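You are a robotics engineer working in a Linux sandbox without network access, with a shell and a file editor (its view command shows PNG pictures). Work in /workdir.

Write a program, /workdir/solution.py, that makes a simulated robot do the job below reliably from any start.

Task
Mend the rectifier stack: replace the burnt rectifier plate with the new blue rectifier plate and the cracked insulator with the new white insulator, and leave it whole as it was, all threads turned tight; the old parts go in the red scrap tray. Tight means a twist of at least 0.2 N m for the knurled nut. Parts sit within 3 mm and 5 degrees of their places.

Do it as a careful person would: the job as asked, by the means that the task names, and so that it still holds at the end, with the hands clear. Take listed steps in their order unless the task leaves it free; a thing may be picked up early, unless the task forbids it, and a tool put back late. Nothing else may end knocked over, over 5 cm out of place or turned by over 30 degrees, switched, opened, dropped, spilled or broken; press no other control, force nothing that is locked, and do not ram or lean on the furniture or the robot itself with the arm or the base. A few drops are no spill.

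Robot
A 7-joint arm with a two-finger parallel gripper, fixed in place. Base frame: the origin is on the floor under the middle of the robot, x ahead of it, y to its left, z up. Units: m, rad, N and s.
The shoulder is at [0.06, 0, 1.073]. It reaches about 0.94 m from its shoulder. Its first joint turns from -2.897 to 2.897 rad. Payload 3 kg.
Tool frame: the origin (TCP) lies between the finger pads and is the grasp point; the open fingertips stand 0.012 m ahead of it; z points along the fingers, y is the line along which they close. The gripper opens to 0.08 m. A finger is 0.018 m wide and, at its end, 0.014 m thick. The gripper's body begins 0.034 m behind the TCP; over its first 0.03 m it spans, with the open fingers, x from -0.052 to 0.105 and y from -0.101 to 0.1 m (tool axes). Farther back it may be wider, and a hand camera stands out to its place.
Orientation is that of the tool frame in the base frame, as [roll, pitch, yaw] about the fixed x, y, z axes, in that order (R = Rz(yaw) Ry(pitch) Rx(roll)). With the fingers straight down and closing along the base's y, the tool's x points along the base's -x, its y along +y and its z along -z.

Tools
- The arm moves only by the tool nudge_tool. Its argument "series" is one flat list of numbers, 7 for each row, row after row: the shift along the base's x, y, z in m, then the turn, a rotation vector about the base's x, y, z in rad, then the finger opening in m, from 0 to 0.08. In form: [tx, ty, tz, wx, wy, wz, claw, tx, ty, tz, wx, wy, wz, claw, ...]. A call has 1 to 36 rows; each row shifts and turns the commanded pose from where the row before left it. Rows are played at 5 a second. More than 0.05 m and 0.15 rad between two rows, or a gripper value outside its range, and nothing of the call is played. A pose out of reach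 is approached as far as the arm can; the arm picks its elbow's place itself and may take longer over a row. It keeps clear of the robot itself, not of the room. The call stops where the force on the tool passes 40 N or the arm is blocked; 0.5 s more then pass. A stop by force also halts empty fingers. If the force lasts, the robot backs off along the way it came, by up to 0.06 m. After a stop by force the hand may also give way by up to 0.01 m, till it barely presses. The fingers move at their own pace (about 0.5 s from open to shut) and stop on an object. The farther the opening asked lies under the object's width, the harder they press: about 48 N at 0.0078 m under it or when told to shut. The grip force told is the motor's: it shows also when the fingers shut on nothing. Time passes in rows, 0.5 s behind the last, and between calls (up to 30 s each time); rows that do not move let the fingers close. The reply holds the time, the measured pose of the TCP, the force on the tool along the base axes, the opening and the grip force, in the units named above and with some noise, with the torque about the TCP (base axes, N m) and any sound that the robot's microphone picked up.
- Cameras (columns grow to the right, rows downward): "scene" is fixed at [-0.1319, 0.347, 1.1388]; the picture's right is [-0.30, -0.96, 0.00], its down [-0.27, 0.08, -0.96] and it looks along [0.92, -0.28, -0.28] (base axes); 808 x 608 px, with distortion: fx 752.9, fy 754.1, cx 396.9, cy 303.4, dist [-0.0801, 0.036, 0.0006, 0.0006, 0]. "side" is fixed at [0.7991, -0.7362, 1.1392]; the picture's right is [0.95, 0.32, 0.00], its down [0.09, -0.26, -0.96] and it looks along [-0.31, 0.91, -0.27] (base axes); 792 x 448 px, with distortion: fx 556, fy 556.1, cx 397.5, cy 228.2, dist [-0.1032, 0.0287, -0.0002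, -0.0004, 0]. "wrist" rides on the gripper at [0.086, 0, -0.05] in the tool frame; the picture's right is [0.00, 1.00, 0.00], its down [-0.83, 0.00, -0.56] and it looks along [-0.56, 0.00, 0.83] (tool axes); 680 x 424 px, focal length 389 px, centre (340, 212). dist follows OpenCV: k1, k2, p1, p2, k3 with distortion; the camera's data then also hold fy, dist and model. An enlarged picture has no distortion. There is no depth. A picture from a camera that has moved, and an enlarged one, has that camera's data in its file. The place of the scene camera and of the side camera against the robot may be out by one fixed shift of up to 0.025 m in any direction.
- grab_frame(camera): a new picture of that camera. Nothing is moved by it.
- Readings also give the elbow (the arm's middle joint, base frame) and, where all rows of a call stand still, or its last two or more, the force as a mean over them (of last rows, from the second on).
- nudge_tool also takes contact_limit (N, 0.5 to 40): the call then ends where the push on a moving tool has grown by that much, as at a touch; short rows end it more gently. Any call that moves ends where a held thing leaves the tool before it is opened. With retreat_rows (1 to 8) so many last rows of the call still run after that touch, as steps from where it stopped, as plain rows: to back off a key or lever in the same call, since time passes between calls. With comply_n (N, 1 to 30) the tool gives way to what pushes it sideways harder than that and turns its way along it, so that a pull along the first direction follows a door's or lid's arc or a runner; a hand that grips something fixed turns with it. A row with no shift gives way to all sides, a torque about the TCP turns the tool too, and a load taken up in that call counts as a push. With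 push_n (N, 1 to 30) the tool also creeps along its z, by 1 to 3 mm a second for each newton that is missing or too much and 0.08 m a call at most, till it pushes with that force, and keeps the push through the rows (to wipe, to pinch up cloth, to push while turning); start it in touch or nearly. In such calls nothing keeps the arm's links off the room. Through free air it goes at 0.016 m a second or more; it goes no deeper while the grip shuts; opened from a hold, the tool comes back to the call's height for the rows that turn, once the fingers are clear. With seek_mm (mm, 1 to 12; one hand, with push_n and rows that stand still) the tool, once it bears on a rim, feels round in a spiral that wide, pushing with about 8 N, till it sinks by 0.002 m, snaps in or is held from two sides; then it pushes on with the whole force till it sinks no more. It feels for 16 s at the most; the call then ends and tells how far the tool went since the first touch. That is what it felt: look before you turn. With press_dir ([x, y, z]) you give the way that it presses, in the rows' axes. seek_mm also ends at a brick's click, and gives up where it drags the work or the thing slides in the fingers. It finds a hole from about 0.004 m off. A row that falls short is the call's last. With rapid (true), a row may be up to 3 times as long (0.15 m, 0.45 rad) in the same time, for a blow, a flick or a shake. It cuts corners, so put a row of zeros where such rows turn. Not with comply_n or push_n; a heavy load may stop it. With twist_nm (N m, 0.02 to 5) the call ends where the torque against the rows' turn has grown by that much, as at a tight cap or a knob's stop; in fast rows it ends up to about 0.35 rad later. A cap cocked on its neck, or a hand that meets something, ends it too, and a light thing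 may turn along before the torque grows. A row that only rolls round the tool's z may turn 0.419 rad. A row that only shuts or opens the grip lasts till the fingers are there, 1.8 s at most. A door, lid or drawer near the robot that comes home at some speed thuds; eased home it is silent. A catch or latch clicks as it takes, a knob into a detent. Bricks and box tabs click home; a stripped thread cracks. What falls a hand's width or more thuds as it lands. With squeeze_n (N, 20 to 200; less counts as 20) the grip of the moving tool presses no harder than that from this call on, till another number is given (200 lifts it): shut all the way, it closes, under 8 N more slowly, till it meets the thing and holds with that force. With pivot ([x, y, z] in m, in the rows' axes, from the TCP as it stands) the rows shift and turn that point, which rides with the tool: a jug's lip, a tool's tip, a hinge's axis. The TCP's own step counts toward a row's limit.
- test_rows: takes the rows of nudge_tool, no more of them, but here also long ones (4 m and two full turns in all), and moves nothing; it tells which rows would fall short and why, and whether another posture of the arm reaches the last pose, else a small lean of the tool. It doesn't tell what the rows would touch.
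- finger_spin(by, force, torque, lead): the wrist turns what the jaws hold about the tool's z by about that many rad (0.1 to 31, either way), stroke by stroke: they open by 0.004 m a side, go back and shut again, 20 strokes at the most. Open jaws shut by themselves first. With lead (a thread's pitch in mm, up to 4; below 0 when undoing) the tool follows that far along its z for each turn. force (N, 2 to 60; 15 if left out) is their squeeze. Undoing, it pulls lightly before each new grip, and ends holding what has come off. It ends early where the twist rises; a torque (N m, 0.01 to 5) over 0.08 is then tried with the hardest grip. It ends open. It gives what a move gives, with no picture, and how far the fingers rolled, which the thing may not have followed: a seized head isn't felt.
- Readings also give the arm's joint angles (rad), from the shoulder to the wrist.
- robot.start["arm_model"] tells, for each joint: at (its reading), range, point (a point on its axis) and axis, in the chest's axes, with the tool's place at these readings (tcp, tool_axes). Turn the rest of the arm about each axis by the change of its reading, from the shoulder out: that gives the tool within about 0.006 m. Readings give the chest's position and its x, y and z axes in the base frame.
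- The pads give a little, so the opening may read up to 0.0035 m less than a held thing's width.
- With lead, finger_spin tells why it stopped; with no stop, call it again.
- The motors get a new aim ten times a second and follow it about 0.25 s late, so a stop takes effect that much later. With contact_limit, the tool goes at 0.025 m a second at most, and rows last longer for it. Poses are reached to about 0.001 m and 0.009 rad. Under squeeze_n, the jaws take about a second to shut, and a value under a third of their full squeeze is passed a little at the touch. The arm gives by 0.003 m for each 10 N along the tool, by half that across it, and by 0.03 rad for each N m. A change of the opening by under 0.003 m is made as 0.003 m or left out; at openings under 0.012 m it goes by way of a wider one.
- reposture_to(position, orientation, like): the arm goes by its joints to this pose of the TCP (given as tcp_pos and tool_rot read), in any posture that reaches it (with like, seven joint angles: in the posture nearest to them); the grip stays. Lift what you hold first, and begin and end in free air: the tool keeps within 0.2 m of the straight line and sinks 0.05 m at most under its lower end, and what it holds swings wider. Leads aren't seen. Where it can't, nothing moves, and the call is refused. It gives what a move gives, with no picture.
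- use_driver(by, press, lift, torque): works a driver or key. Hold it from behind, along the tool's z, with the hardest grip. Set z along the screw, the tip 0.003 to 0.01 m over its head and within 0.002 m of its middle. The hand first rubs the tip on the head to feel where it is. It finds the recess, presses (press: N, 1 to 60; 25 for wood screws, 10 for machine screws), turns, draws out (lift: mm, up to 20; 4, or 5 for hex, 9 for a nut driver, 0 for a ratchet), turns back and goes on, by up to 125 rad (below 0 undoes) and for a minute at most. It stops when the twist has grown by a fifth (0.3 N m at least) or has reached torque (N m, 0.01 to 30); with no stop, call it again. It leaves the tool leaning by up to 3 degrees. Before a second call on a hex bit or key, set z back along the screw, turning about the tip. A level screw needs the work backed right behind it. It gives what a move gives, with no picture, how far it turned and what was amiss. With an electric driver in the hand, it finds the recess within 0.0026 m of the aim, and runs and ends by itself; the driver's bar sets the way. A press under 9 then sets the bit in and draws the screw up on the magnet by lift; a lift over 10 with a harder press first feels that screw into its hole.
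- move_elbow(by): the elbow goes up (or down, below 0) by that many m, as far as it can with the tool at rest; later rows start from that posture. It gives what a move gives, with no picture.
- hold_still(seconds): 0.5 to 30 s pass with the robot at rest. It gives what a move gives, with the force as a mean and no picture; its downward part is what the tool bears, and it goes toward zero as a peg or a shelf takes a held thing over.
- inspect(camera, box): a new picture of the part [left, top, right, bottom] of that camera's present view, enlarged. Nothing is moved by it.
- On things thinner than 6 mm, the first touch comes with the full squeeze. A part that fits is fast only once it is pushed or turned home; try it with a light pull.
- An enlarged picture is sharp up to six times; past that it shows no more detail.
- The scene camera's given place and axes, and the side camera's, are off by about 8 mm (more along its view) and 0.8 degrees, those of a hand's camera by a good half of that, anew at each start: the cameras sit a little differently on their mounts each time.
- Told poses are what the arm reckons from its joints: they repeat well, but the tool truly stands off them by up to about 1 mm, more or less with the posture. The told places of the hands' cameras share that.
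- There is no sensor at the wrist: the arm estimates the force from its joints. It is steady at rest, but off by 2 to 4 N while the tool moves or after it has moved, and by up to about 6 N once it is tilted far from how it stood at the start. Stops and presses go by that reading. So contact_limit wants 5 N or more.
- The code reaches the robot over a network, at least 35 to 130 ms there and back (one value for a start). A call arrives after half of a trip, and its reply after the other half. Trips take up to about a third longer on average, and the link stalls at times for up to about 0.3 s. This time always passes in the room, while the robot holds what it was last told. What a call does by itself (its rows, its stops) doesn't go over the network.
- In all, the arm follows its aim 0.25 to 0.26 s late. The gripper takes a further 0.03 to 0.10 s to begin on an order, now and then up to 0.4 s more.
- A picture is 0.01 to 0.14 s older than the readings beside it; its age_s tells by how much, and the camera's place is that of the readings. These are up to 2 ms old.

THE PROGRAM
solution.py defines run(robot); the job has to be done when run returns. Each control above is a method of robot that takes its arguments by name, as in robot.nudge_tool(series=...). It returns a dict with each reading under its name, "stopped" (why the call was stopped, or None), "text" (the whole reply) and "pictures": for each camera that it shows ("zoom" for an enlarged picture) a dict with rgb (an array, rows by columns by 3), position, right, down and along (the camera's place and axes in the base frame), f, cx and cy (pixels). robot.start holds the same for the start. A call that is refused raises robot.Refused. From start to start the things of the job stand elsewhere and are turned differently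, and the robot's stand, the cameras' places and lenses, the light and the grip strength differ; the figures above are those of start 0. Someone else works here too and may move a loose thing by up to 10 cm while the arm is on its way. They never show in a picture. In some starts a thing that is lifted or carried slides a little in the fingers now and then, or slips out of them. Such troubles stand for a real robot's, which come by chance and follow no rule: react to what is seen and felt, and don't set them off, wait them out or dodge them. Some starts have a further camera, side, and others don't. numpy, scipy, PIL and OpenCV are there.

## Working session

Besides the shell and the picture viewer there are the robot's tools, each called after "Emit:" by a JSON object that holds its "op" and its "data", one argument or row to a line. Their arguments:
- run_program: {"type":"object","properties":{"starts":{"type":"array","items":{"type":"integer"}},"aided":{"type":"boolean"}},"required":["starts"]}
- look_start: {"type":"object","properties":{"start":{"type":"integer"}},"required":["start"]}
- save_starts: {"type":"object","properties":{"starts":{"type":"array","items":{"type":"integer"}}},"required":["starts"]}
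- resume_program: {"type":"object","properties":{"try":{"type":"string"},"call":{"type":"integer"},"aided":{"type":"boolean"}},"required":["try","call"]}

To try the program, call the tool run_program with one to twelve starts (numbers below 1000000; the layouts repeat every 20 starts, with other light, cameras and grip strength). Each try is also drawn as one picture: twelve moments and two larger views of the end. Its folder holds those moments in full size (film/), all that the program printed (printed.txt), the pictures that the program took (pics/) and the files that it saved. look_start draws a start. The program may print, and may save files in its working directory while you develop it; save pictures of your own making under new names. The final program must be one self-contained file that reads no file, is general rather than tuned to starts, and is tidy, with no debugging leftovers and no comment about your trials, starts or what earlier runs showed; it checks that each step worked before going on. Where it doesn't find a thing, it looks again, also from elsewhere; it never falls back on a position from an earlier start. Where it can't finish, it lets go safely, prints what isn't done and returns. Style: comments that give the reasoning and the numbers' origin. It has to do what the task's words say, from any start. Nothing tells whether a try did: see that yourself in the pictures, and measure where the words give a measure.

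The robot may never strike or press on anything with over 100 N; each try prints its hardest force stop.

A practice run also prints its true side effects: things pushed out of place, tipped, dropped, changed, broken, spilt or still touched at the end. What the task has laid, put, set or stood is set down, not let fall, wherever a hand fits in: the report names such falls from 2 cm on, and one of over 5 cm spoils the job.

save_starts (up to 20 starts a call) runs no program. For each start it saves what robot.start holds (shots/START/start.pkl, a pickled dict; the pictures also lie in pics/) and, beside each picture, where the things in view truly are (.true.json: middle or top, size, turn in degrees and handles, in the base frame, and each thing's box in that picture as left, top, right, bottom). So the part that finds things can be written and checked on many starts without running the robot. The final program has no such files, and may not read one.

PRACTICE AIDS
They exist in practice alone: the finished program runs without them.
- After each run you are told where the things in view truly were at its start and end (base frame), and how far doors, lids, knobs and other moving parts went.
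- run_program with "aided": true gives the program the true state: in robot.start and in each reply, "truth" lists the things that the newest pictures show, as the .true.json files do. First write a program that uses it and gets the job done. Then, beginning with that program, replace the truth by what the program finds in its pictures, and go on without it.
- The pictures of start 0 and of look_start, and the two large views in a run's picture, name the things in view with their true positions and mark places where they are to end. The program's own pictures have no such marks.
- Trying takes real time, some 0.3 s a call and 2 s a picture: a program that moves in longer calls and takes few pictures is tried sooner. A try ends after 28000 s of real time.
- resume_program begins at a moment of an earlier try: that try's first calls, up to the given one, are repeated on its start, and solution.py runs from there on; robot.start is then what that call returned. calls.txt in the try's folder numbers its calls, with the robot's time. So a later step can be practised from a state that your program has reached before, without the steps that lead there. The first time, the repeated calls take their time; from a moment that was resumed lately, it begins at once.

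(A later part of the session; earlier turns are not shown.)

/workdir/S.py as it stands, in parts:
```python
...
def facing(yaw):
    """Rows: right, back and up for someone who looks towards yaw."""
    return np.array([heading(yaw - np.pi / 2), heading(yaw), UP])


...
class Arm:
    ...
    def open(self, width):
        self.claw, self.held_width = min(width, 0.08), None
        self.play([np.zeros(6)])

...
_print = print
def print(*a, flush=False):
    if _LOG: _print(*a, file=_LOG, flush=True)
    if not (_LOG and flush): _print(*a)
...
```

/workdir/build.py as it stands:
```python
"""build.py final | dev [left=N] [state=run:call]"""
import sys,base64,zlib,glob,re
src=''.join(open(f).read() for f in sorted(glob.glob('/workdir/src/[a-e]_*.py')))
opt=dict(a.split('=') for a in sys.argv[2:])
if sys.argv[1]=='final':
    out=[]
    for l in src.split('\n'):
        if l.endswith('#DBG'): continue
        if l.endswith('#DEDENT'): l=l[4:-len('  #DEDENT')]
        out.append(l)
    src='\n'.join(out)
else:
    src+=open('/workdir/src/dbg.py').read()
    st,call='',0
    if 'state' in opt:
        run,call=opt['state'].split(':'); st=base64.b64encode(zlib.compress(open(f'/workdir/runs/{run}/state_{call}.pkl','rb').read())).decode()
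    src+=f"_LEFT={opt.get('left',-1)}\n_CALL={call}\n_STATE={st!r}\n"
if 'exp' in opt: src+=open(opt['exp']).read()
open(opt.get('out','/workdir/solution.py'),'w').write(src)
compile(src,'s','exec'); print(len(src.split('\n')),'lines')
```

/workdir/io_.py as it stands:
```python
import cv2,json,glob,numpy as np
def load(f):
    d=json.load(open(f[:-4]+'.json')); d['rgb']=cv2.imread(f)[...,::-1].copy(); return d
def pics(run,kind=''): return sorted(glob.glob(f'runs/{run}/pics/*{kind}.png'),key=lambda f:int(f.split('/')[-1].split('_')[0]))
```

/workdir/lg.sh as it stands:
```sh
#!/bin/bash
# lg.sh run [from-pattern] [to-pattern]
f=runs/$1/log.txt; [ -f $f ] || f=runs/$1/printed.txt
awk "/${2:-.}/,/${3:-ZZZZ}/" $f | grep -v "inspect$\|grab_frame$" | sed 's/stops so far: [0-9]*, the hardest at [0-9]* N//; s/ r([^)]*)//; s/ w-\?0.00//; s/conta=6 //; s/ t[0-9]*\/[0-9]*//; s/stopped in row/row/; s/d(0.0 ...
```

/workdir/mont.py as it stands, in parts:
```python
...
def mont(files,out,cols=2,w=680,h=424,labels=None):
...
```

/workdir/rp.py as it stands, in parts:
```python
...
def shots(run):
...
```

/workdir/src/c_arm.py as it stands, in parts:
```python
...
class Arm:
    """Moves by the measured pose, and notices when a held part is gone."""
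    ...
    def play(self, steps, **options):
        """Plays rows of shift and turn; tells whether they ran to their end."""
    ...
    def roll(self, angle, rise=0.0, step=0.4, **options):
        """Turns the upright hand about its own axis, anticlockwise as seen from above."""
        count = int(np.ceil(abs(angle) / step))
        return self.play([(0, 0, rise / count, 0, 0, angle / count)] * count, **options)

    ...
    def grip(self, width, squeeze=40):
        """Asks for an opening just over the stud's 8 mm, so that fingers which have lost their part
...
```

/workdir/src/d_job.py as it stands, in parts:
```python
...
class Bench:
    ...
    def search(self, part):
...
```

```bash
cd /workdir && awk '/^>45[0-9] /,/^>485 /' runs/010_start3/log.txt | head -42| grep -v TRUE | sed 's/ t[0-9]*\/[0-9]*//; s/d(0.0 0.0 0.0) //; s/w0.00 //' | cut -c1-150; ls runs/010_start2/pics | tail -150 | head -8
```

```text
>450 1r secon=0.5 -> (639.3 193.6 867.2) r(0.000 0.002 -2.288) F(-0 0 -1.5) T-0.12 g34.7/0 
  # twist -0.0625
>451 grab_frame
>452 1r -> (639.4 193.6 867.2) r(0.000 0.002 -2.288) F(-0 0 -1.5) T-0.13 g34.7/0 
>453 7r w2.66 -> (638.1 193.6 867.4) r(-0.004 0.002 0.379) F(-0 -0 -0.9) T-0.11 g34.7/0 
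>454 1r d(0.1 0.6 0.0) -> (638.8 194.8 867.1) r(-0.004 0.002 0.370) F(0 0 -0.9) T-0.08 g34.7/0 
>455 1r squee=25 -> (639.2 193.4 867.7) r(-0.004 0.002 0.368) F(1 -2 -0.8) T-0.13 g24.2/23 
>456 12r d(0.0 0.0 -0.8) w-4.80 -> (638.7 195.4 866.7) r(0.002 0.005 1.857) F(-1 -2 2.1) T0.17 g23.8/26 
>457 1r secon=0.5 -> (638.7 195.4 866.7) r(0.002 0.005 1.857) F(-1 -2 2.8) T0.10 g23.8/26 
>458 1r secon=0.5 -> (638.7 195.4 866.7) r(0.002 0.007 1.855) F(0 -2 1.0) T0.01 g23.8/26 
>459 1r secon=0.5 -> (638.7 195.4 866.7) r(0.002 0.007 1.855) F(-1 -2 3.1) T0.06 g23.8/26 
>460 1r secon=0.5 -> (638.7 195.4 866.7) r(0.002 0.007 1.855) F(2 -2 0.2) T0.00 g23.8/25 
>461 1r -> (638.8 195.2 865.4) r(0.002 0.007 1.855) F(-0 -1 -0.8) T-0.09 g34.7/0 
>462 1r secon=0.5 -> (638.9 195.2 865.6) r(0.002 0.007 1.855) F(-0 -1 -0.7) T-0.10 g34.7/0 
>463 1r secon=0.5 -> (638.9 195.2 865.6) r(0.002 0.007 1.855) F(-0 -1 -0.6) T-0.09 g34.7/0 
>464 1r secon=0.5 -> (638.9 195.2 865.6) r(0.002 0.007 1.855) F(-0 -1 -0.7) T-0.09 g34.7/0 
>465 1r secon=0.5 -> (638.9 195.2 865.6) r(0.002 0.007 1.855) F(-0 -1 -0.6) T-0.10 g34.7/0 
  # twist 0.1375
>466 grab_frame
>467 1r -> (638.9 195.2 865.6) r(0.002 0.007 1.855) F(-0 -1 -0.7) T-0.10 g34.7/0 
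>468 6r w2.40 -> (638.9 194.8 866.2) r(0.001 0.000 -2.026) F(-0 -1 -0.6) T-0.20 g34.7/0 
>469 1r d(-0.6 -0.3 0.9) w-0.01 -> (637.9 194.4 867.1) r(-0.002 0.002 -2.037) F(0 -1 -1.2) T-0.34 g34.7/0 
>470 1r squee=45 -> (639.4 193.1 867.3) r(0.001 0.002 -2.038) F(3 -4 -1.3) T-0.20 g24.2/41 
>471 5r w-0.25 twist=0.5 -> (639.4 193.3 867.4) r(0.004 0.007 -2.283) F(4 -3 -0.7) T0.01 g23.8/40 
>472 1r secon=0.5 -> (639.4 193.3 867.4) r(0.004 0.007 -2.285) F(4 -3 -0.6) T-0.08 g23.8/39 
>473 1r secon=0.5 -> (639.4 193.3 867.4) r(0.004 0.007 -2.286) F(4 -3 -0.5) T-0.01 g23.8/39 
>474 1r secon=0.5 -> (639.4 193.3 867.4) r(0.004 0.007 -2.286) F(4 -3 -0.6) T-0.08 g23.8/39 
>475 1r secon=0.5 -> (639.4 193.3 867.4) r(0.004 0.007 -2.286) F(4 -3 -0.7) T-0.15 g23.8/39 
>476 1r -> (639.4 193.3 867.3) r(0.002 0.007 -2.286) F(-1 -1 -0.6) T-0.04 g34.7/0 
>477 1r secon=0.5 -> (639.4 193.2 867.3) r(0.002 0.007 -2.286) F(-1 -1 -0.6) T-0.04 g34.7/0 
>478 1r secon=0.5 -> (639.4 193.2 867.3) r(0.002 0.007 -2.286) F(-1 -1 -0.6) T-0.05 g34.7/0 
>479 1r secon=0.5 -> (639.4 193.2 867.3) r(0.002 0.007 -2.286) F(-1 -1 -0.7) T-0.05 g34.7/0 
>480 1r secon=0.5 -> (639.4 193.2 867.3) r(0.002 0.007 -2.286) F(-1 -1 -0.6) T-0.04 g34.7/0 
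  # twist -0.0350
>481 grab_frame
>482 1r -> (639.4 193.2 867.3) r(0.002 0.007 -2.286) F(-1 -1 -0.5) T-0.04 g34.7/0 
>483 7r w2.65 -> (637.3 194.4 867.7) r(-0.007 0.002 0.379) F(0 -1 -0.7) T-0.14 g34.7/0 
>484 1r d(0.7 0.1 0.0) -> (638.6 194.2 867.1) r(-0.005 0.002 0.370) F(-0 -1 -1.2) T-0.25 g34.7/0 
>485 1r squee=25 -> (639.2 193.0 867.7) r(-0.002 0.004 0.367) F(2 -4 -1.1) T-0.18 g24.2/23 
000_scene.json
000_scene.png
000_side.json
000_side.png
000_wrist.json
000_wrist.png
001_scene.json
001_scene.png
```

```bash
cd /workdir && cat rp.py mont.py; grep -n "" runs/010_start2/calls.txt | sed -n '88,92p' | cut -c1-100
```

```text
from S import *
from io_ import *
from mont import mont
import re,os
np.set_printoptions(precision=2,suppress=True,linewidth=160)
def logtext(run):
    f=f'runs/{run}/log.txt'; return open(f if os.path.exists(f) else f'runs/{run}/printed.txt').read()
def nums(s): return np.array(re.findall(r'-?\d+\.?\d*',s),float)
class Shot:
    @property
    def view(s): return View(load(s.file),s.mount)
def shots(run):
    t=logtext(run); m=re.findall(r'mount \[([^\]]*)\]',t); m=nums(m[-1])*1e-3 if m else np.zeros(6)
    n=re.findall(r'# nut \[([^\]]*)\]',t); stud=nums(n[-1])-NUT_TOP*UP if n else None
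    w=re.findall(r'# wood \[([^\]]*)\]',t)
    F=iter([f for f in pics(run) if '/000_' not in f]); out=[]; pos=rot=None; cur=None; step=''
    for l in t.split('\n'):
        if l[:3]=='===': step=l
        if l[:1]=='>':
            cur=None
            if l.endswith(('inspect','grab_frame')):
                cur=Shot(); cur.file=next(F,None); cur.mount=m; cur.pos=pos; cur.rot=rot; cur.notes=''; cur.call=int(l[1:].split()[0]); cur.stud=stud; cur.step=step; cur.wood=nums(w[0]) if w else None; cur.run=run
                if cur.file: out.append(cur)
            else:
                g=re.search(r'-> \(([^)]*)\) r\(([^)]*)\)',l); pos=nums(g[1])*1e-3; rot=Rotation.from_euler('xyz',nums(g[2])+[np.pi,0,0])
        elif cur: cur.notes+=l+'\n'
    return out
def draw(v,shape,top,tilt=Rotation.identity(),im=None):
    im=v.rgb[...,::-1].copy() if im is None else im
    for u in v.project(top+outline(v,shape,top,tilt)[0]): cv2.circle(im,tuple(np.round(u).astype(int)),1,(0,255,0),-1)
    return im
import cv2,sys,numpy as np,os
def mont(files,out,cols=2,w=680,h=424,labels=None):
    ims=[]
    for i,f in enumerate(files):
        im=cv2.imread(f) if isinstance(f,str) else f
        s=min(w/im.shape[1],h/im.shape[0]); im=cv2.resize(im,None,fx=s,fy=s,interpolation=cv2.INTER_AREA if s<1 else cv2.INTER_CUBIC)
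        c=np.zeros((h,w,3),np.uint8); c[:min(h,im.shape[0]),:min(w,im.shape[1])]=im[:h,:w]
        lab=labels[i] if labels else (os.path.basename(f) if isinstance(f,str) else str(i))
        cv2.putText(c,lab,(4,14),0,.45,(0,255,255),1); ims.append(c)
    while len(ims)%cols: ims.append(np.zeros((h,w,3),np.uint8))
    cv2.imwrite(out,np.vstack([np.hstack(ims[i:i+cols]) for i in range(0,len(ims),cols)]))
if __name__=='__main__':
    mont(sys.argv[5:],sys.argv[1],int(sys.argv[2]),int(sys.argv[3]),int(sys.argv[4]))
88:88 143.8 s nudge_tool
89:89 143.9 s grab_frame
90:90 145.9 s nudge_tool
91:91 147.3 s nudge_tool
92:92 148.8 s nudge_tool
```

```bash
cd /workdir && for r in 010_start3 010_start13; do grep -A1 "squee=" runs/$r/log.txt | grep -o "squee=[0-9]*\| w-\?[1-9].[0-9]*\|w-0.25\| T[-0-9.]* g2[2-4][0-9./]*" | tr '\n' ' ' | sed 's/squee=/\n/g' | grep "w" | tr '\n' '|' | sed 's/  */ /g'; echo; echo; done; python - <<'E'
from rp import *
S=shots('010_start2'); a=[s for s in S if s.call==89][0]
z=[s for s in shots('010_start3') if 'in hand knurled' in s.notes or 'confirm knurled' in s.notes]
z0=[s for s in S if 'zoom' in s.file][2]
im=cv2.imread(z[-1].file)
mont([a.file,im[60:360,100:580]],'v/a.png',2,680,424)
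E
```

```text
40 T-0.33 g23.8/36 w4.80 T-0.04 g23.4/34 |40 T-0.04 g24.2/36 w4.80 T-0.11 g24.2/36 |40 T-0.12 g23.8/36 w4.80 T-0.22 g23.0/33 |40 T-0.08 g23.8/35 w4.80 T-0.14 g23.8/36 |40 T0.02 g24.2/36 w4.80 T-0.14 g23.8/36 |40 T0.00 g23.0/36 w4.80 T-0.10 g23.0/36 |40 T-0.03 g23.8/36 w4.80 T-0.15 g23.8/36 |40 T-0.11 g23.8/35 w4.80 T-0.21 g23.4/32 |25 T0.07 g24.2/23 w-4.80 T-0.02 g24.2/23 |25 T-0.15 g24.2/23 w-4.80 T-0.12 g23.4/26 |25 T-0.25 g24.2/24 w-4.80 T0.06 g23.8/23 |25 T-0.08 g24.2/22 w-4.80 T-0.09 g24.2/21 |25 T-0.07 g23.4/26 w-4.80 T-0.11 g23.4/26 |25 T-0.09 g24.2/23 w-4.80 T-0.06 g24.2/23 |25 T0.00 g24.2/23 w-4.80 T0.21 g23.8/26 |45 T-0.03 g24.2/40 w-0.25 T-0.07 g23.8/39 |25 T-0.13 g24.2/23 w-4.80 T0.17 g23.8/26 |45 T-0.20 g24.2/41 w-0.25 T0.01 g23.8/40 |25 T-0.18 g24.2/23 w-4.80 T0.08 g23.8/25 |25 T-0.10 g24.2/22 w-4.80 T0.08 g24.2/21 |45 T0.02 g23.8/41 w-0.25 T-0.15 g23.8/40 |25 T-0.14 g24.2/22 w-4.80 T-0.09 g23.8/21 |25 T-0.22 g24.2/22 w-4.80 T0.07 g23.8/20 |25 T-0.12 g24.2/23 w-4.80 T-0.24 g23.8/26 |45 T-0.15 g23.8/41 w-0.25 T-0.16 g24.2/42 |25 T0.14 g24.2/25 w-4.80 T0.08 g23.4/25 |25 T-0.09 g24.2/22 w-4.80 T0.10 g23.4/24 |

40 T0.10 g23.1/39 w4.80 T0.09 g23.1/38 |40 T-0.09 g24.0/38 w4.80 T-0.05 g23.8/38 |40 T0.05 g24.0/38 w4.80 T0.03 g24.0/37 |40 T-0.03 g23.1/39 w4.80 T0.01 g23.1/39 |40 T0.01 g24.0/39 w4.80 T0.08 g24.0/38 |40 T-0.01 g24.0/38 w4.80 T0.08 g24.0/38 |40 T0.03 g23.1/38 w4.80 T0.06 g23.1/38 |40 T-0.09 g24.0/39 w4.80 T0.02 g24.0/38 |25 T-0.15 g23.5/24 w-4.80 T0.03 g23.5/24 |25 T-0.13 g24.1/21 w-4.80 T-0.01 g24.0/24 |25 T-0.17 g24.3/23 w-4.80 T-0.07 g23.5/23 |25 T-0.02 g24.1/22 w-4.80 T-0.17 g23.5/23 |25 T-0.11 g24.3/22 w-4.80 T-0.03 g24.3/22 |25 T-0.01 g24.1/21 w-4.80 T-0.17 g23.5/23 |25 T-0.01 g24.1/24 w-4.80 T0.04 g23.5/23 |45 T0.09 g23.6/49 w-0.25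 T-0.05 g23.5/49 |45 T-0.02 g23.1/49 w-0.25 T-0.16 g23.1/49 |25 T-0.12 g23.5/24 w-4.80 T-0.13 g24.0/23 |25 T-0.05 g23.5/24 w-4.80 T-0.13 g24.1/24 |25 T-0.07 g23.5/24 w-4.80 T-0.28 g24.1/24 |25 T0.11 g23.5/24 w-4.80 T-0.13 g24.0/23 |25 T0.01 g23.6/23 w-4.80 T-0.18 g24.1/24 |25 T-0.16 g23.5/24 w-4.80 T-0.11 g24.0/24 |25 T-0.06 g23.5/23 w-4.80 T-0.10 g24.1/24 |25 T-0.02 g23.5/24 w-4.80 T-0.11 g24.1/24 |25 T0.11 g23.5/24 w-4.80 T-0.11 g24.1/24 |25 T0.04 g23.5/24 w-4.80 T-0.14 g24.1/24 |
```

View /workdir/v/a.png

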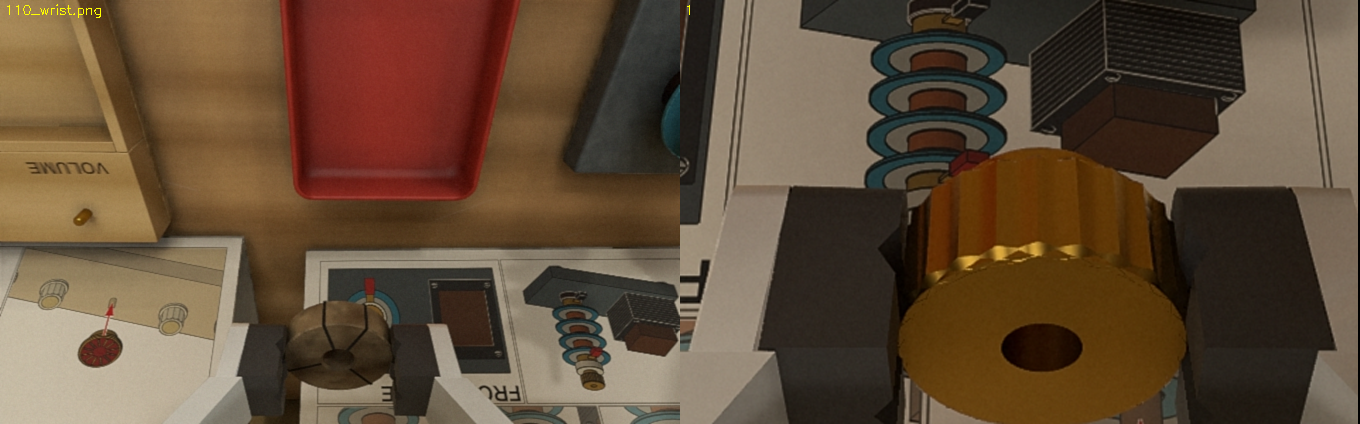

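```bash
cd /workdir && python - <<'E'
import json,glob,collections,numpy as np
from S import facing
names=collections.Counter()
for s in range(20):
    T={}
    for k in (s,s+20,s+40):
      for f in glob.glob(f'shots/{k}/pics/*.true.json'):
        d=json.load(open(f)); d=d['things'] if isinstance(d,dict) else d
        for t in d: T[t['name']+str(np.round(t.get('centre') or t.get('top'),2))]=t
    nut=[t for t in T.values() if 'nut' in t['name']][0]; F=facing(np.radians(nut['yaw']+90)); o=[]
    for t in T.values():
        n=t['name']; names[n]+=1
        if not any(k in n for k in ('plate','spacer','lug','insul','nut','power')) and n!='scrap':
            if s==0: print(t['name'],t.get('size'))
            o.append((n.split()[-1][:5],*np.round(F@(np.array(t.get('centre') or t.get('top'))-nut['centre'])*1e3)[:2].astype(int).tolist()))
    print(s,' '.join('%s(%d,%d)'%x for x in sorted(o)))
print(names)
E
```

```text
round red badge [0.038, 0.038, 0.014]
0 badge(300,-215)
1 
2 tray(146,-20)
3 badge(300,-215) tray(145,-21)
4 
5 
6 
7 tray(-33,-120)
8 badge(300,-215)
9 badge(300,-215)
10 
11 leafl(-14,198)
12 
13 
14 
15 
16 badge(300,-215) knob(366,-215) leafl(-28,190)
17 badge(300,-215) knob(367,-214) tray(145,-19)
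18 
19 
Counter({'blue rectifier plate': 83, 'copper spacer': 63, 'knurled nut': 21, 'burnt rectifier plate': 21, 'cracked insulator': 21, 'black terminal lug': 20, 'red terminal lug': 20, 'white insulator': 20, 'scrap': 20, 'grey power unit': 13, 'round red badge': 6, 'red scrap tray': 4, 'leaflet': 2, 'large brown knob': 2})
```

```bash
cd /workdir && python - <<'E'
from rp import *
S=shots('010_start2'); a=[s for s in S if 'tray at' in s.notes][0]
b=[s for s in shots('010_start0') if s.call==187][0]
S7=shots('010_start7'); c=[s for s in S7 if 'white' in s.step and 'confirm' in s.notes][1]
mont([a.file,'runs/010_start2/pics/000_scene.png',b.file,[s for s in S7 if 'tray at' in s.notes][0].file],'v/a.png',2,680,424)
E
./lg.sh 010_start7 "=== call.*white" "Trying" | head -20;  ./lg.sh 010_start0 "=== call.*burnt" "Trying" | tail -5 | cut -c1-300; grep -B1 "Trying" runs/010_start18/log.txt | cut -c1-330
```

```text
=== call 302 [('white insulator', 'stack')]
  # grip yaw white insulator -1.43 -1.40
>303 12r d(-142.5 77.6 -17.9) w-1.40 -> (582.6 216.2 891.7) F(-0 2 -0.1) T0.13 g28.0/0 
  # confirm white insulator [0.5833 0.2173 0.7483] [0.13 1.52 0.00] 0.8692 [-0.1899 0.1503]
  # grip yaw white insulator -1.0622 -1.40
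>305 1r d(0.7 1.1 -0.1) w0.01 -> (582.8 217.5 892.0) F(-1 1 1.0) T0.12 g42.0/0 
>306 3r d(0.5 -0.2 -93.2) w-0.01 -> (584.2 216.8 798.6) F(-1 1 0.8) T0.06 g42.0/0 
  # confirm white insulator [0.5832 0.2173 0.7483] [-0.1380 0.0190 0.0000] 0.8642 [-0.1828 0.1325]
>308 1r d(-1.0 0.5 -29.8) -> (583.1 218.1 768.5) F(-1 2 1.4) T0.13 g42.0/0 
>309 3r d(0.1 -0.5 -10.7) -> (583.8 217.7 762.9) F(0 2 0.8) T0.14 g42.0/0 row 3: TOUCH
>310 4r d(-0.4 -0.3 -5.1) -> (583.1 217.7 763.0) F(0 4 -0.1) T0.13 g42.0/0 row 3: TOUCH
>311 7r d(0.1 -0.3 -9.2) -> (583.5 217.5 762.9) F(-1 1 2.0) T0.11 g42.0/0 row 4: TOUCH
>312 7r d(-0.2 -0.1 -9.1) -> (583.8 217.5 763.1) F(-0 1 1.3) T0.19 g42.0/0 row 4: TOUCH
Trying the white insulator again: something is in the fingers' way.
>155 1r squee=40 -> (715.7 128.1 823.7) F(1 -1 0.9) T0.12 g52.8/37 
>156 14r d(0.0 0.0 67.3) -> (715.6 127.7 891.2) F(1 0 1.4) T-0.04 g52.8/37 
  # tray place burnt plate 0.6100 2.52 [[-6.00 -0.00 13.00] -2.36]
>157 20r d(82.2 -121.9 -0.2) w-2.36 -> (727.1 109.0 890.6) F(3 2 2.3) T0.20 g52.8/37 out of reach, approached as far as the arm can: row 4 (row 4: the arm is stretched; s
Trying the burnt plate again: the arm did not get where it was sent.
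>202 t305/1217 27r d(89.7 -118.1 0.0) w-3.22 -> (742.9 298.2 893.4) r(0.004 -0.608 -1.597) F(-1 0 -0.2) T-0.13 g51.3/44 out of reach, approached as far as the arm can: row 2 (row 2: the arm is stretched; short by 0.007 m and 0.122 rad)
Trying the burnt plate again: the arm did not get where it was sent.
```

View /workdir/v/a.png

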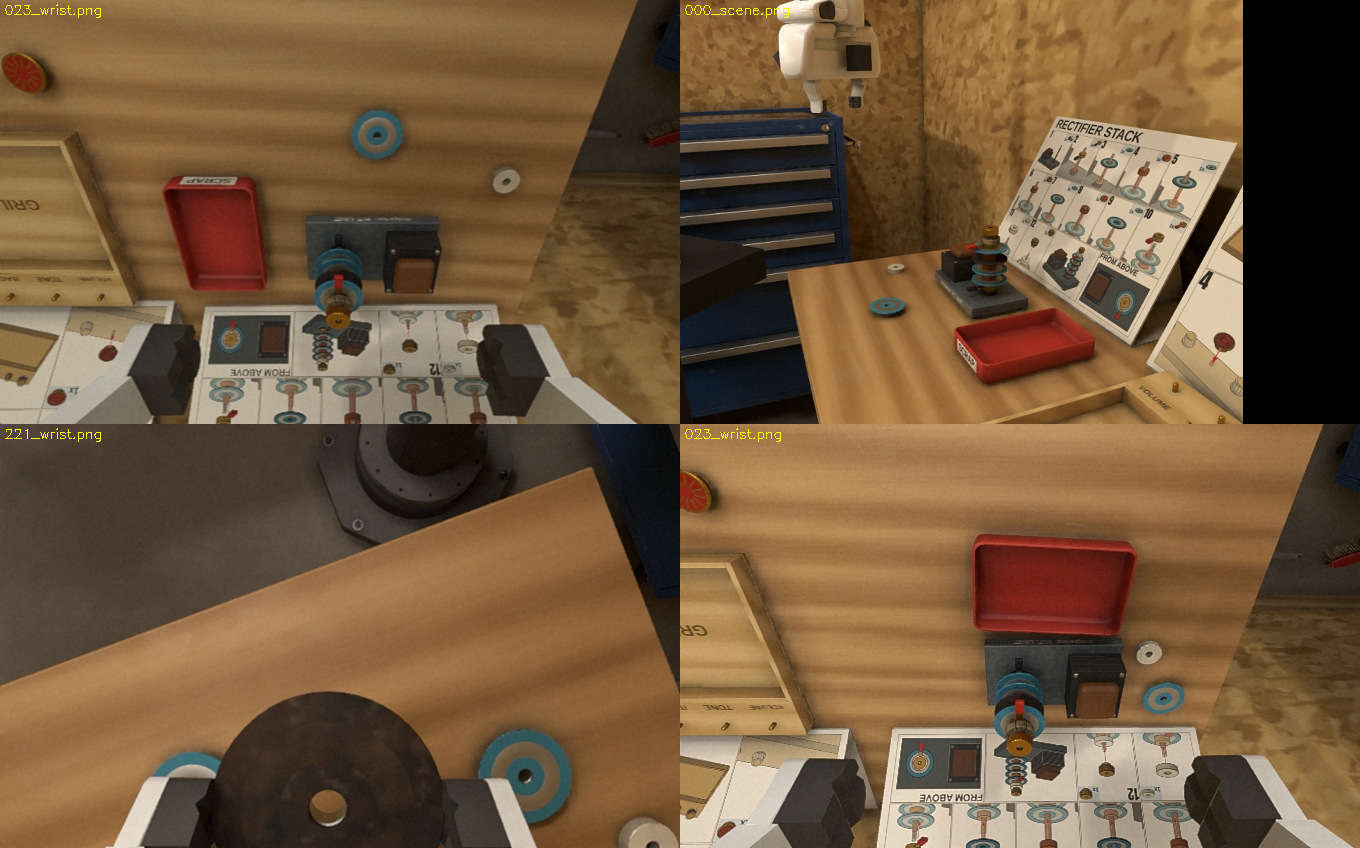

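```bash
cd /workdir && cat > tw.py <<'E'
import sys,re
for run in sys.argv[1:]:
    t=open(f'runs/{run}/log.txt').read(); t=t[t.rfind('nut left'):]; o=[]
    for blk in t.split('squee=')[1:]:
        n=re.search(r'knurled nut \[([^\]]*)\] (\S+)',blk); l=re.search(r'lug \[[^\]]*\] (\S+)',blk); w=re.search(r'# twist (\S+)',blk)
        T=re.findall(r' T(-?\d\.\d+) g(\S+)',blk)
        o.append('%s g%s T %s | nut %s lug %s'%(blk[:2],T[1][1],' '.join(x[0] for x in T[:8]),n and n[2][:-3],l and l[1][:-3]))
    print(run); print('\n'.join(o[5:12]))
E
python tw.py 010_start13 010_start1 010_start3; grep -n "Trying\|stack plate" runs/010_start1/log.txt | cut -c1-90 | tail -8;  grep -B3 "Trying the knurled" runs/010_start1/log.txt | cut -c1-200;  grep -B3 "Trying the red" runs/010_start7/log.txt | cut -c1-200
```

```text
010_start13
25 g23.5/23 T -0.01 -0.17 -0.16 -0.16 -0.16 -0.15 -0.16 -0.16 | nut -71 lug -90
25 g23.5/23 T -0.01 0.04 0.05 0.04 0.03 0.06 -0.09 -0.08 | nut 39 lug -90
45 g23.5/49 T 0.09 -0.05 0.02 0.20 0.27 0.18 0.02 0.02 | nut 29 lug -90
45 g23.1/49 T -0.02 -0.16 -0.06 -0.04 0.09 -0.07 0.01 0.01 | nut 28 lug -90
25 g24.0/23 T -0.12 -0.13 -0.14 -0.16 -0.15 -0.15 -0.10 -0.09 | nut 28 lug -90
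25 g24.1/24 T -0.05 -0.13 -0.19 -0.24 -0.22 -0.21 -0.23 -0.25 | nut 28 lug -90
25 g24.1/24 T -0.07 -0.28 -0.33 -0.32 -0.29 -0.31 -0.23 -0.25 | nut 28 lug -90
010_start1
25 g23.4/23 T -0.04 -0.11 -0.11 -0.10 -0.10 -0.10 -0.10 -0.10 | nut -178 lug -97
25 g24.4/22 T 0.06 -0.18 -0.19 -0.18 -0.18 -0.17 -0.17 -0.17 | nut -93 lug -98
25 g24.1/23 T 0.17 -0.04 -0.17 -0.14 -0.15 -0.16 -0.09 -0.08 | nut 28 lug -98
25 g24.1/21 T -0.18 -0.07 -0.03 -0.04 0.00 -0.07 0.05 0.05 | nut 28 lug -98
25 g24.1/20 T -0.07 0.05 0.04 0.01 -0.06 -0.07 0.02 0.01 | nut 27 lug -98
25 g24.4/22 T -0.02 0.02 0.05 -0.07 -0.04 -0.06 -0.02 -0.02 | nut 26 lug -99
25 g24.4/21 T -0.01 -0.01 -0.04 -0.03 -0.04 -0.04 -0.11 -0.11 | nut 25 lug -99
010_start3
25 g24.2/23 T -0.09 -0.06 -0.03 -0.02 -0.01 0.00 -0.05 -0.06 | nut -136 lug -134
25 g23.8/26 T 0.00 0.21 0.20 0.17 0.19 0.19 0.02 0.02 | nut -30 lug -135
45 g23.8/39 T -0.03 -0.07 -0.24 -0.21 -0.12 -0.18 -0.11 -0.12 | nut -30 lug -135
25 g23.8/26 T -0.13 0.17 0.10 0.01 0.06 0.00 -0.09 -0.10 | nut -31 lug -135
45 g23.8/40 T -0.20 0.01 -0.08 -0.01 -0.08 -0.15 -0.04 -0.04 | nut -31 lug -135
25 g23.8/25 T -0.18 0.08 0.03 0.13 0.13 0.01 0.03 0.04 | nut -31 lug -135
25 g24.2/21 T -0.10 0.08 0.08 0.05 0.06 0.11 -0.17 -0.16 | nut -31 lug -135
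476:  # stack plate [0.18 -0.80 95.30] 0.7362
497:  # stack plate [0.07 -0.07 95.30] 0.7039
517:  # stack plate [0.61 0.11 95.30] 0.7086
845:Trying the knurled nut again: it slipped out of the fingers.
850:  # stack plate [-12.64 -8.46 95.30] 0.5554
855:  # stack plate [131.20 -31.94 95.30] 0.2777
861:  # stack plate [-12.53 -8.40 95.30] 0.5741
906:  # stack plate [0.06 -1.32 95.30] 0.7389
>649 t897/2708 1r d(-0.1 -0.3 1.2) w-0.01 -> (466.9 636.7 867.1) r(0.002 0.003 1.040) F(0 2 -1.0) T-0.07 g34.3/0 
>650 t898/2715 1r d(0.0 0.0 0.0) w0.00 squee=25 -> (469.5 635.3 867.0) r(-0.002 0.002 1.030) F(7 -0 -0.1) T-0.28 g23.8/23 
>651 t901/2733 12r d(0.0 0.0 -0.8) w-4.80 -> (474.3 633.5 866.5) r(-0.002 0.010 -3.086) F(5 0 -2.2) T-0.18 g8.9/0 stopped in row 11: the held thing left the tool
Trying the knurled nut again: it slipped out of the fingers.
>266 t376/763 4r d(-0.2 -0.1 -4.5) w0.00 conta=6 -> (810.8 24.1 753.0) r(-0.002 0.000 -2.356) F(1 1 1.2) T0.19 g33.8/0 
>267 t378/765 1r d(0.0 0.0 0.0) w0.00 squee=40 -> (810.4 24.3 753.2) r(-0.002 0.000 -2.356) F(-0 2 0.6) T0.14 g20.4/32 
>268 t380/766 4r d(0.0 0.0 138.4) w0.00 -> (810.2 24.3 891.6) r(0.000 -0.003 -2.356) F(-0 2 -1.2) T0.09 g8.8/0 stopped in row 4: the held thing left the tool
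Trying the red terminal lug again: it slipped out of the fingers.
```

```bash
cd /workdir && for r in 13 3; do grep -B2 -m1 "squee=45" runs/010_start$r/log.txt | cut -c1-140; done; cat > x2.py <<'E'
def run(robot):
    a=Arm.__new__(Arm); a.robot=robot; a.reading=robot.start; a.claw=.0346; a.held_width=None; a.unloaded=np.array(robot.start['force'])
    def nut():
        T=robot.grab_frame(camera='scene')['truth']; T=T['things'] if isinstance(T,dict) else T
        return [(t['yaw'],) + (tuple(t['centre'][:2]) if 'lug' in t['name'] else ()) for t in T if 'nut' in t['name'] or 'black' in t['name']]
    f=open('log.txt','w')
    def P(*x,end='\n'): _print(*x,file=f,flush=True,end=end)
    def R(): P('%.2f/%.1f'%(a.reading['torque'][2],a.reading['grip_width']*1e3),end=' ')
    P(nut()); R(); a.grip(.0246,200); R(); P(a.reading['finger_force'])
    for i in range(28):
        a.roll(-.04); R()
        if i%4==3: P(nut())
    P('loosen')
    for i in range(16):
        a.roll(.04); R()
        if i%4==3: P(nut())
    for k in range(3):
        a.roll(1.2); P('loose',nut()); y=a.rot; a.roll(-2.4,step=.08,twist_nm=.3); R(); P((a.rot*y.inv()).as_rotvec()[2],a.reading['stopped'],nut())
    for force in (30,60):
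        a.grip(.0246,200); a.roll(1.2); P('loose',nut()); a.open(.0346)
        r=a.reading=robot.finger_spin(by=2.5,force=force,torque=0.35,lead=1.0); P([l for l in r['text'].split('\n')[12:]],r['stopped'],nut())
E
python build.py dev exp=x2.py; ./lg.sh 010_start18 "=== call.*nut" "=== call.*crack" | sed -n 8,40p | cut -c1-100
```

```text
>522 t711/1640 6r d(0.0 0.0 0.0) w2.40 -> (467.1 640.7 866.6) r(-0.005 0.003 -1.349) F(-2 0 0.5) T0.02 g34.3/0 
>523 t712/1641 1r d(0.0 0.2 1.2) w-0.00 -> (467.0 640.9 868.0) r(0.002 -0.002 -1.356) F(-1 -1 1.6) T-0.10 g34.3/0 
>524 t713/1647 1r d(0.0 0.0 0.0) w0.00 squee=45 -> (466.1 640.9 867.7) r(-0.000 -0.002 -1.354) F(-5 -3 2.7) T0.09 g23.6/49 
>438 t578/1618 6r d(0.0 0.0 0.0) w2.39 -> (638.5 195.2 866.2) r(0.004 -0.003 -2.028) F(-1 -2 -0.7) T-0.16 g34.7/0 
>439 t579/1618 1r d(-0.2 -0.7 0.9) w-0.00 -> (638.6 194.0 867.3) r(-0.004 0.004 -2.035) F(-0 -1 -0.2) T-0.06 g34.7/0 
>440 t580/1623 1r d(0.0 0.0 0.0) w0.00 squee=45 -> (639.3 193.4 867.2) r(-0.004 0.004 -2.035) F(1 -4 -0.5) T-0.03 g24.2/40 
1382 lines
>29 8r d(0.2 -0.2 -30.9) -> (744.8 301.9 872.6) F(-1 0 0.4) T0.07 g37.0/0 
>30 3r d(-0.3 0.1 -3.7) -> (743.8 301.3 869.2) F(-0 1 -1.0) T-0.08 g37.0/0 
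>31 1r d(0.4 0.5 0.0) -> (744.7 301.7 869.2) F(0 1 -0.9) T-0.02 g37.0/0 
>32 1r -> (744.6 301.7 869.2) F(0 1 -0.7) T-0.01 g34.0/0 
>33 5r w-1.98 -> (744.5 301.4 868.7) F(-2 -0 -1.2) T0.03 g34.0/0 
>34 1r squee=40 -> (744.7 301.6 868.9) F(0 -0 0.2) T0.02 g23.7/44 
>35 12r d(0.0 0.0 0.8) w4.80 -> (746.6 300.6 869.8) F(5 -2 -1.8) T-0.20 g23.7/44 
>36 1r -> (746.6 300.6 869.8) F(-0 -0 -1.1) T-0.19 g34.7/0 
>37 13r w-4.81 -> (744.5 301.9 870.0) F(-1 -0 -1.5) T-0.10 g34.7/0 
>38 1r squee=40 -> (744.4 302.2 870.3) F(1 0 -1.2) T-0.13 g23.7/44 
>39 12r d(0.0 0.0 0.8) w4.80 -> (747.4 300.2 871.0) F(6 -2 -1.5) T-0.16 g23.7/45 
>40 1r -> (747.5 300.1 871.1) F(-1 0 -1.2) T-0.22 g34.7/0 
>41 12r w-4.79 -> (744.4 302.0 871.5) F(-0 -0 -1.0) T-0.08 g34.7/0 
>42 1r d(-0.1 -0.0 -1.1) w0.01 -> (744.6 302.4 870.2) F(0 -1 -0.9) T-0.09 g34.7/0 
>43 1r squee=40 -> (744.2 302.2 869.9) F(-2 -1 -0.8) T-0.17 g23.0/44 
>44 12r d(0.0 0.0 0.8) w4.80 -> (747.5 298.7 870.9) F(6 -3 -2.6) T-0.01 g23.0/44 
>45 1r -> (747.7 298.5 871.0) F(-2 0 -0.1) T-0.05 g34.0/0 
>46 13r w-4.80 -> (744.5 302.4 871.8) F(0 -0 -0.3) T0.05 g34.0/0 
>47 1r squee=40 -> (743.4 301.5 871.3) F(-4 -2 0.0) T0.08 g23.0/44 
>48 12r d(0.0 0.0 0.8) w4.80 -> (748.7 297.3 873.7) F(10 -6 -1.4) T0.06 g23.0/44 
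>49 1r -> (749.9 296.2 872.1) F(-0 2 -0.7) T0.00 g35.0/0 
>50 12r w-4.80 -> (744.4 302.3 873.2) F(-0 -0 -1.4) T-0.05 g35.0/0 
>51 1r d(-0.1 -0.3 -1.2) w0.01 -> (744.2 302.4 872.0) F(-1 -1 -0.8) T0.02 g35.0/0 
>52 1r squee=40 -> (743.0 301.6 871.4) F(-5 -2 0.2) T-0.13 g23.0/44 
>53 12r d(0.0 0.0 0.8) w4.80 -> (747.5 298.3 872.1) F(8 -4 -2.5) T-0.07 g23.0/44 
>54 1r -> (747.6 298.3 872.1) F(0 -1 -0.6) T-0.10 g35.0/0 
>55 13r w-4.81 -> (743.4 301.8 872.8) F(-1 -2 -0.8) T-0.05 g35.2/2 
>56 1r d(0.6 0.1 0.0) -> (743.5 302.0 872.7) F(-3 -1 -0.6) T-0.10 g35.4/2 
>57 1r d(0.6 -0.0 0.0) -> (743.8 302.0 872.7) F(-6 -2 0.1) T-0.08 g35.7/3 
>58 1r squee=40 -> (744.7 300.3 871.0) F(-2 -5 -0.9) T-0.03 g23.0/44 
>59 12r d(0.0 0.0 0.8) w4.80 -> (748.6 298.1 872.9) F(5 -6 -2.2) T0.10 g23.0/44 
>60 1r -> (749.4 297.2 871.7) F(-1 0 -0.9) T0.07 g34.0/0 
>61 12r w-4.79 -> (745.3 301.4 873.5) F(-0 -0 -1.2) T-0.01 g34.0/0 
```

Emit:
{"op": "resume_program", "data": {
  "try": "010_start13",
  "call": 523,
  "aided": true
}}

```text
start 13: the program ran to its end; ended at 798 s after 81 calls; force stops 0; side effects: none; picture: runs/011_start13/film.png
truly, at the start (base frame, m): black terminal lug middle [0.465, 0.626, 0.772], turned -90.0 degrees; blue rectifier plate middle [0.465, 0.64, 0.78], turned 0.0 degrees; copper spacer middle [0.465, 0.64, 0.789], turned 0.0 degrees; blue rectifier plate middle [0.465, 0.64, 0.797], turned 0.0 degrees; copper spacer middle [0.465, 0.64, 0.806], turned 0.0 degrees; blue rectifier plate middle [0.272, 0.652, 0.744], turned -82.0 degrees; copper spacer middle [0.465, 0.64, 0.823], turned 0.0 degrees; blue rectifier plate middle [0.465, 0.64, 0.831], turned 0.0 degrees; red terminal lug middle [0.465, 0.626, 0.84], turned -90.0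 degrees; white insulator middle [0.453, 0.547, 0.744], turned -37.0 degrees; knurled nut middle [0.465, 0.64, 0.859], turned 0.0 degrees; burnt rectifier plate middle [0.465, 0.64, 0.814], turned 0.0 degrees; cracked insulator middle [0.465, 0.64, 0.848], turned 0.0 degrees; scrap top [0.61, 0.62, 0.744], turned 0.0 degrees; grey power unit middle [0.425, 0.64, 0.802], turned 0.0 degrees
truly, at the end (base frame, m): black terminal lug middle [0.466, 0.627, 0.772], turned -90.0 degrees; blue rectifier plate middle [0.466, 0.641, 0.78], turned 0.0 degrees; copper spacer middle [0.466, 0.641, 0.789], turned 0.0 degrees; blue rectifier plate middle [0.466, 0.641, 0.797], turned 0.0 degrees; copper spacer middle [0.466, 0.641, 0.806], turned 0.0 degrees; blue rectifier plate middle [0.466, 0.64, 0.814], turned -26.0 degrees; copper spacer middle [0.466, 0.641, 0.823], turned 0.0 degrees; blue rectifier plate middle [0.466, 0.641, 0.831], turned -1.0 degrees; red terminal lug middle [0.466, 0.628, 0.84], turned -91.0 degrees; white insulator middle [0.466, 0.64, 0.848], turned -54.0 degrees; knurled nut middle [0.466, 0.641, 0.859], turned 17.0 degrees; burnt rectifier plate middle [0.616, 0.598, 0.748], turned 134.0 degrees; cracked insulator middle [0.593, 0.646, 0.748], turned -166.0 degrees; scrap top [0.611, 0.621, 0.744], turned 0.0 degrees; grey power unit middle [0.426, 0.641, 0.802], turned 0.0 degrees; red scrap tray middle [0.611, 0.621, 0.754], turned 0.0 degrees
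```

```bash
cd /workdir; ls runs | tail -2; cat runs/011*/log.txt; cat > x3.py <<'E'
def run(robot):
    a=Arm.__new__(Arm); a.robot=robot; a.reading=robot.start; a.claw=.046; a.held_width=None; a.unloaded=np.array(robot.start['force'])
    def nut():
        T=robot.grab_frame(camera='scene')['truth']; T=T['things'] if isinstance(T,dict) else T
        return [(t['yaw'],) + (tuple(t['centre'][:2]) if 'nut' in t['name'] else ()) for t in T if 'nut' in t['name'] or 'black' in t['name']]
    f=open('log.txt','w')
    def P(*x,end='\n'): _print(*x,file=f,flush=True,end=end)
    def R(s=''): P(s,np.round(a.pos*1e3,1),np.round(a.reading['force']),np.round(a.reading['joint angles'],2)[[0,2,6]],a.reading['grip_width'])
    P(nut()); a.open(.046); R()
    a.roll(4.8); R('free'); a.roll(-4.8); R()
    for i in range(4): a.roll(1.2); R('part')
    a.roll(-4.8); R('back'); a.grip(.0246); R('grip')
    for i in range(6): a.roll(.8,.00013); R(); 
    P(nut()); a.open(.046); R('open'); a.play([np.zeros(6)]*5); R('wait'); a.roll(-.1); R('bit'); a.roll(-4.7); R('back')
    a.grip(.0246); R('grip'); a.roll(4.8,.0008,comply_n=3); R('comply'); P(nut()); a.open(.046); R('open'); a.roll(-4.8); R('back')
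    a.grip(.0246); R('grip'); a.roll(4.8,.0008,comply_n=3); R('comply'); P(nut()); a.open(.046); R('open'); a.roll(-4.8); R('back')
    for i in range(2):
        r=a.reading=robot.finger_spin(by=-9,force=40,lead=-1.0); P([l for l in r['text'].split('\n')[12:]],r['stopped'],nut()); R()
E
python build.py dev exp=x3.py
```

```text
010_start7
011_start13
[(-90.0, 0.466, 0.627), (39.0,)]
-0.10/34.3 0.06/23.6 48.6
0.25/23.6 0.27/23.6 0.36/23.6 0.42/23.6 [(-90.0, 0.466, 0.627), (31.0,)]
0.46/23.6 0.42/23.8 0.29/24.0 0.20/24.0 [(-90.0, 0.466, 0.627), (28.0,)]
0.19/24.0 0.24/24.0 0.15/24.0 0.06/23.8 [(-90.0, 0.466, 0.627), (28.0,)]
0.05/23.6 -0.05/23.5 -0.07/23.1 0.15/23.1 [(-90.0, 0.466, 0.627), (28.0,)]
0.33/23.1 0.54/23.1 0.39/23.1 0.43/23.1 [(-90.0, 0.466, 0.627), (24.0,)]
0.55/23.1 0.42/23.1 0.39/23.3 0.28/23.5 [(-90.0, 0.466, 0.627), (19.0,)]
0.37/23.6 0.22/23.8 0.28/24.0 0.22/24.0 [(-90.0, 0.466, 0.627), (18.0,)]
loosen
-0.36/24.0 -0.39/23.8 -0.26/23.6 -0.26/23.5 [(-90.0, 0.466, 0.627), (19.0,)]
-0.05/23.3 -0.06/23.1 -0.33/23.1 -0.58/23.1 [(-90.0, 0.466, 0.627), (19.0,)]
-0.61/23.1 -0.50/23.1 -0.39/23.1 -0.55/23.1 [(-90.0, 0.466, 0.627), (26.0,)]
-0.48/23.1 -0.61/23.1 -0.42/23.1 -0.39/23.1 [(-90.0, 0.466, 0.627), (35.0,)]
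loose [(-90.0, 0.466, 0.627), (105.0,)]
-0.34/23.0 -1.2159998933946992 stopped in row 16: the torque grew by the amount asked; the commanded pose is now the measured one [(-90.0, 0.466, 0.627), (38.0,)]
loose [(-90.0, 0.466, 0.627), (107.0,)]
-0.32/23.1 -1.268992463234963 stopped in row 17: the torque grew by the amount asked; the commanded pose is now the measured one [(-90.0, 0.466, 0.627), (35.0,)]
loose [(-90.0, 0.466, 0.627), (103.0,)]
-0.37/23.1 -1.1929889404348442 stopped in row 16: the torque grew by the amount asked; the commanded pose is now the measured one [(-90.0, 0.466, 0.627), (35.0,)]
loose [(-90.0, 0.466, 0.627), (104.0,)]
['fingers rolled: 2.496', 'strokes: 2'] None [(-90.0, 0.466, 0.627), (30.0,)]
loose [(-90.0, 0.466, 0.627), (99.0,)]
['fingers rolled: 1.431', 'strokes: 3', 'stopped: the twist at the wrist rose to the torque asked for'] the twist at the wrist rose to the torque asked for [(-90.0, 0.466, 0.627), (17.0,)]
1379 lines
```

Emit:
{"op": "resume_program", "data": {
  "try": "010_start18",
  "call": 33,
  "aided": true
}}

```text
start 18: the program ran to its end; ended at 172 s after 35 calls; force stops 0; side effects: none; picture: runs/012_start18/film.png
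truly, at the start (base frame, m): black terminal lug middle [0.736, 0.291, 0.772], turned -135.0 degrees; blue rectifier plate middle [0.746, 0.301, 0.78], turned -45.0 degrees; copper spacer middle [0.746, 0.301, 0.789], turned -45.0 degrees; blue rectifier plate middle [0.746, 0.301, 0.797], turned -45.0 degrees; copper spacer middle [0.746, 0.301, 0.806], turned -45.0 degrees; blue rectifier plate middle [0.604, 0.159, 0.744], turned 73.0 degrees; copper spacer middle [0.746, 0.301, 0.823], turned -45.0 degrees; blue rectifier plate middle [0.746, 0.301, 0.831], turned -45.0 degrees; red terminal lug middle [0.736, 0.291, 0.84], turned -135.0 degrees; white insulator middle [0.507, 0.352, 0.744], turned -21.0 degrees; knurled nut middle [0.746, 0.301, 0.859], turned -45.0 degrees; burnt rectifier plate middle [0.746, 0.301, 0.814], turned -45.0 degrees; cracked insulator middle [0.746, 0.301, 0.848], turned -45.0 degrees; scrap top [0.834, 0.184, 0.744], turned -45.0 degrees
truly, at the end (base frame, m): black terminal lug middle [0.736, 0.288, 0.772], turned -136.0 degrees; blue rectifier plate middle [0.745, 0.297, 0.78], turned -46.0 degrees; copper spacer middle [0.745, 0.297, 0.789], turned -46.0 degrees; blue rectifier plate middle [0.745, 0.297, 0.797], turned -46.0 degrees; copper spacer middle [0.745, 0.297, 0.805], turned -46.0 degrees; blue rectifier plate middle [0.604, 0.159, 0.744], turned 73.0 degrees; copper spacer middle [0.745, 0.297, 0.822], turned -46.0 degrees; blue rectifier plate middle [0.745, 0.297, 0.831], turned -46.0 degrees; red terminal lug middle [0.736, 0.288, 0.839], turned -136.0 degrees; white insulator middle [0.507, 0.352, 0.744], turned -21.0 degrees; knurled nut middle [0.745, 0.297, 0.864], turned 19.0 degrees; burnt rectifier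 plate middle [0.745, 0.297, 0.814], turned -46.0 degrees; cracked insulator middle [0.745, 0.297, 0.847], turned -46.0 degrees; scrap top [0.834, 0.184, 0.744], turned -45.0 degrees; grey power unit middle [0.718, 0.326, 0.802], turned -46.0 degrees; red scrap tray middle [0.834, 0.184, 0.754], turned -45.0 degrees
```

```bash
cd /workdir; cat runs/012*/log.txt
```

```text
[(-135.0,), (-45.0, 0.746, 0.301)]
 [744.4 302.  869. ] [-2.  0. -1.] [ 0.7  -0.41  1.43] 0.046
free [744.6 301.8 869.4] [-1.  0. -1.] [ 0.13  0.42 -3.01] 0.046
 [745.2 300.  869. ] [-1.  0. -0.] [ 0.71 -0.43  1.44] 0.046
part [744.2 302.5 868.8] [0. 0. 0.] [ 0.56 -0.2   0.31] 0.046
part [744.5 301.9 869. ] [-0.  0. -1.] [ 0.4   0.02 -0.79] 0.046
part [744.6 301.9 868.6] [ 0. -0. -1.] [ 0.26  0.22 -1.91] 0.046
part [744.4 302.  869.2] [-1.  1. -1.] [ 0.13  0.42 -3.01] 0.046
back [744.4 302.4 868.6] [-0.  0. -1.] [ 0.69 -0.39  1.45] 0.046
grip [744.8 302.8 869.1] [ 1. -1. -1.] [ 0.69 -0.39  1.45] 0.0237
 [743.2 301.1 869.1] [-4. -1.  1.] [ 0.61 -0.28  0.68] 0.0237
 [743.9 299.9 869.4] [-6. -6.  0.] [ 0.51 -0.13 -0.06] 0.0237
 [745.8 298.6 869.3] [ 3. -5. -1.] [ 0.4   0.02 -0.79] 0.0237
 [747.4 298.9 869.5] [ 7. -6. -1.] [ 0.3   0.16 -1.52] 0.0237
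 [747.4 299.  869.6] [10. -3. -1.] [ 0.22  0.28 -2.27] 0.0237
 [747.1 300.1 869.8] [ 6. -3.  0.] [ 0.13  0.42 -3.02] 0.0237
[(-136.0,), (-128.0, 0.745, 0.299)]
open [747.1 300.1 869.7] [-1. -0.  0.] [ 0.13  0.42 -3.02] 0.0458
wait [747.1 300.  869.8] [-1. -0.  0.] [ 0.13  0.42 -3.02] 0.0458
bit [744.1 302.  869.6] [ 0. -0. -1.] [ 0.14  0.4  -2.92] 0.0458
back [744.6 302.3 869.8] [ 0.  0. -1.] [ 0.69 -0.39  1.44] 0.0458
grip [744.3 301.6 869.7] [-2. -1. -1.] [ 0.69 -0.39  1.44] 0.0237
comply [747.5 299.5 870.7] [ 3.  2. -1.] [ 0.09  0.47 -3.  ] 0.0237
[(-136.0,), (147.0, 0.745, 0.298)]
open [747.6 299.6 870.9] [-0. -1. -1.] [ 0.09  0.47 -3.  ] 0.0458
back [746.8 298.4 872. ] [-1.  0. -0.] [ 0.65 -0.35  1.45] 0.0458
grip [745.9 297.6 871.5] [-4. -1.  1.] [ 0.65 -0.35  1.44] 0.023
comply [745.2 298.2 872.3] [-1.  0. -1.] [ 0.07  0.5  -2.98] 0.023
[(-136.0,), (62.0, 0.746, 0.298)]
open [745.2 298.3 872.4] [-0.  0. -1.] [ 0.07  0.5  -2.98] 0.046
back [744.7 298.2 872.5] [ 0.  1. -2.] [ 0.61 -0.29  1.48] 0.046
['fingers rolled: -9.006', 'strokes: 4'] None [(-136.0,), (-139.0, 0.745, 0.298)]
 [745.2 297.5 874.1] [-0.  0. -0.] [ 0.25  0.22 -1.03] 0.0377
['fingers rolled: -9.006', 'strokes: 5'] None [(-136.0,), (19.0, 0.745, 0.297)]
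 [745.8 297.9 876.2] [-1.  1. -0.] [ 0.28  0.17 -0.64] 0.0375
```

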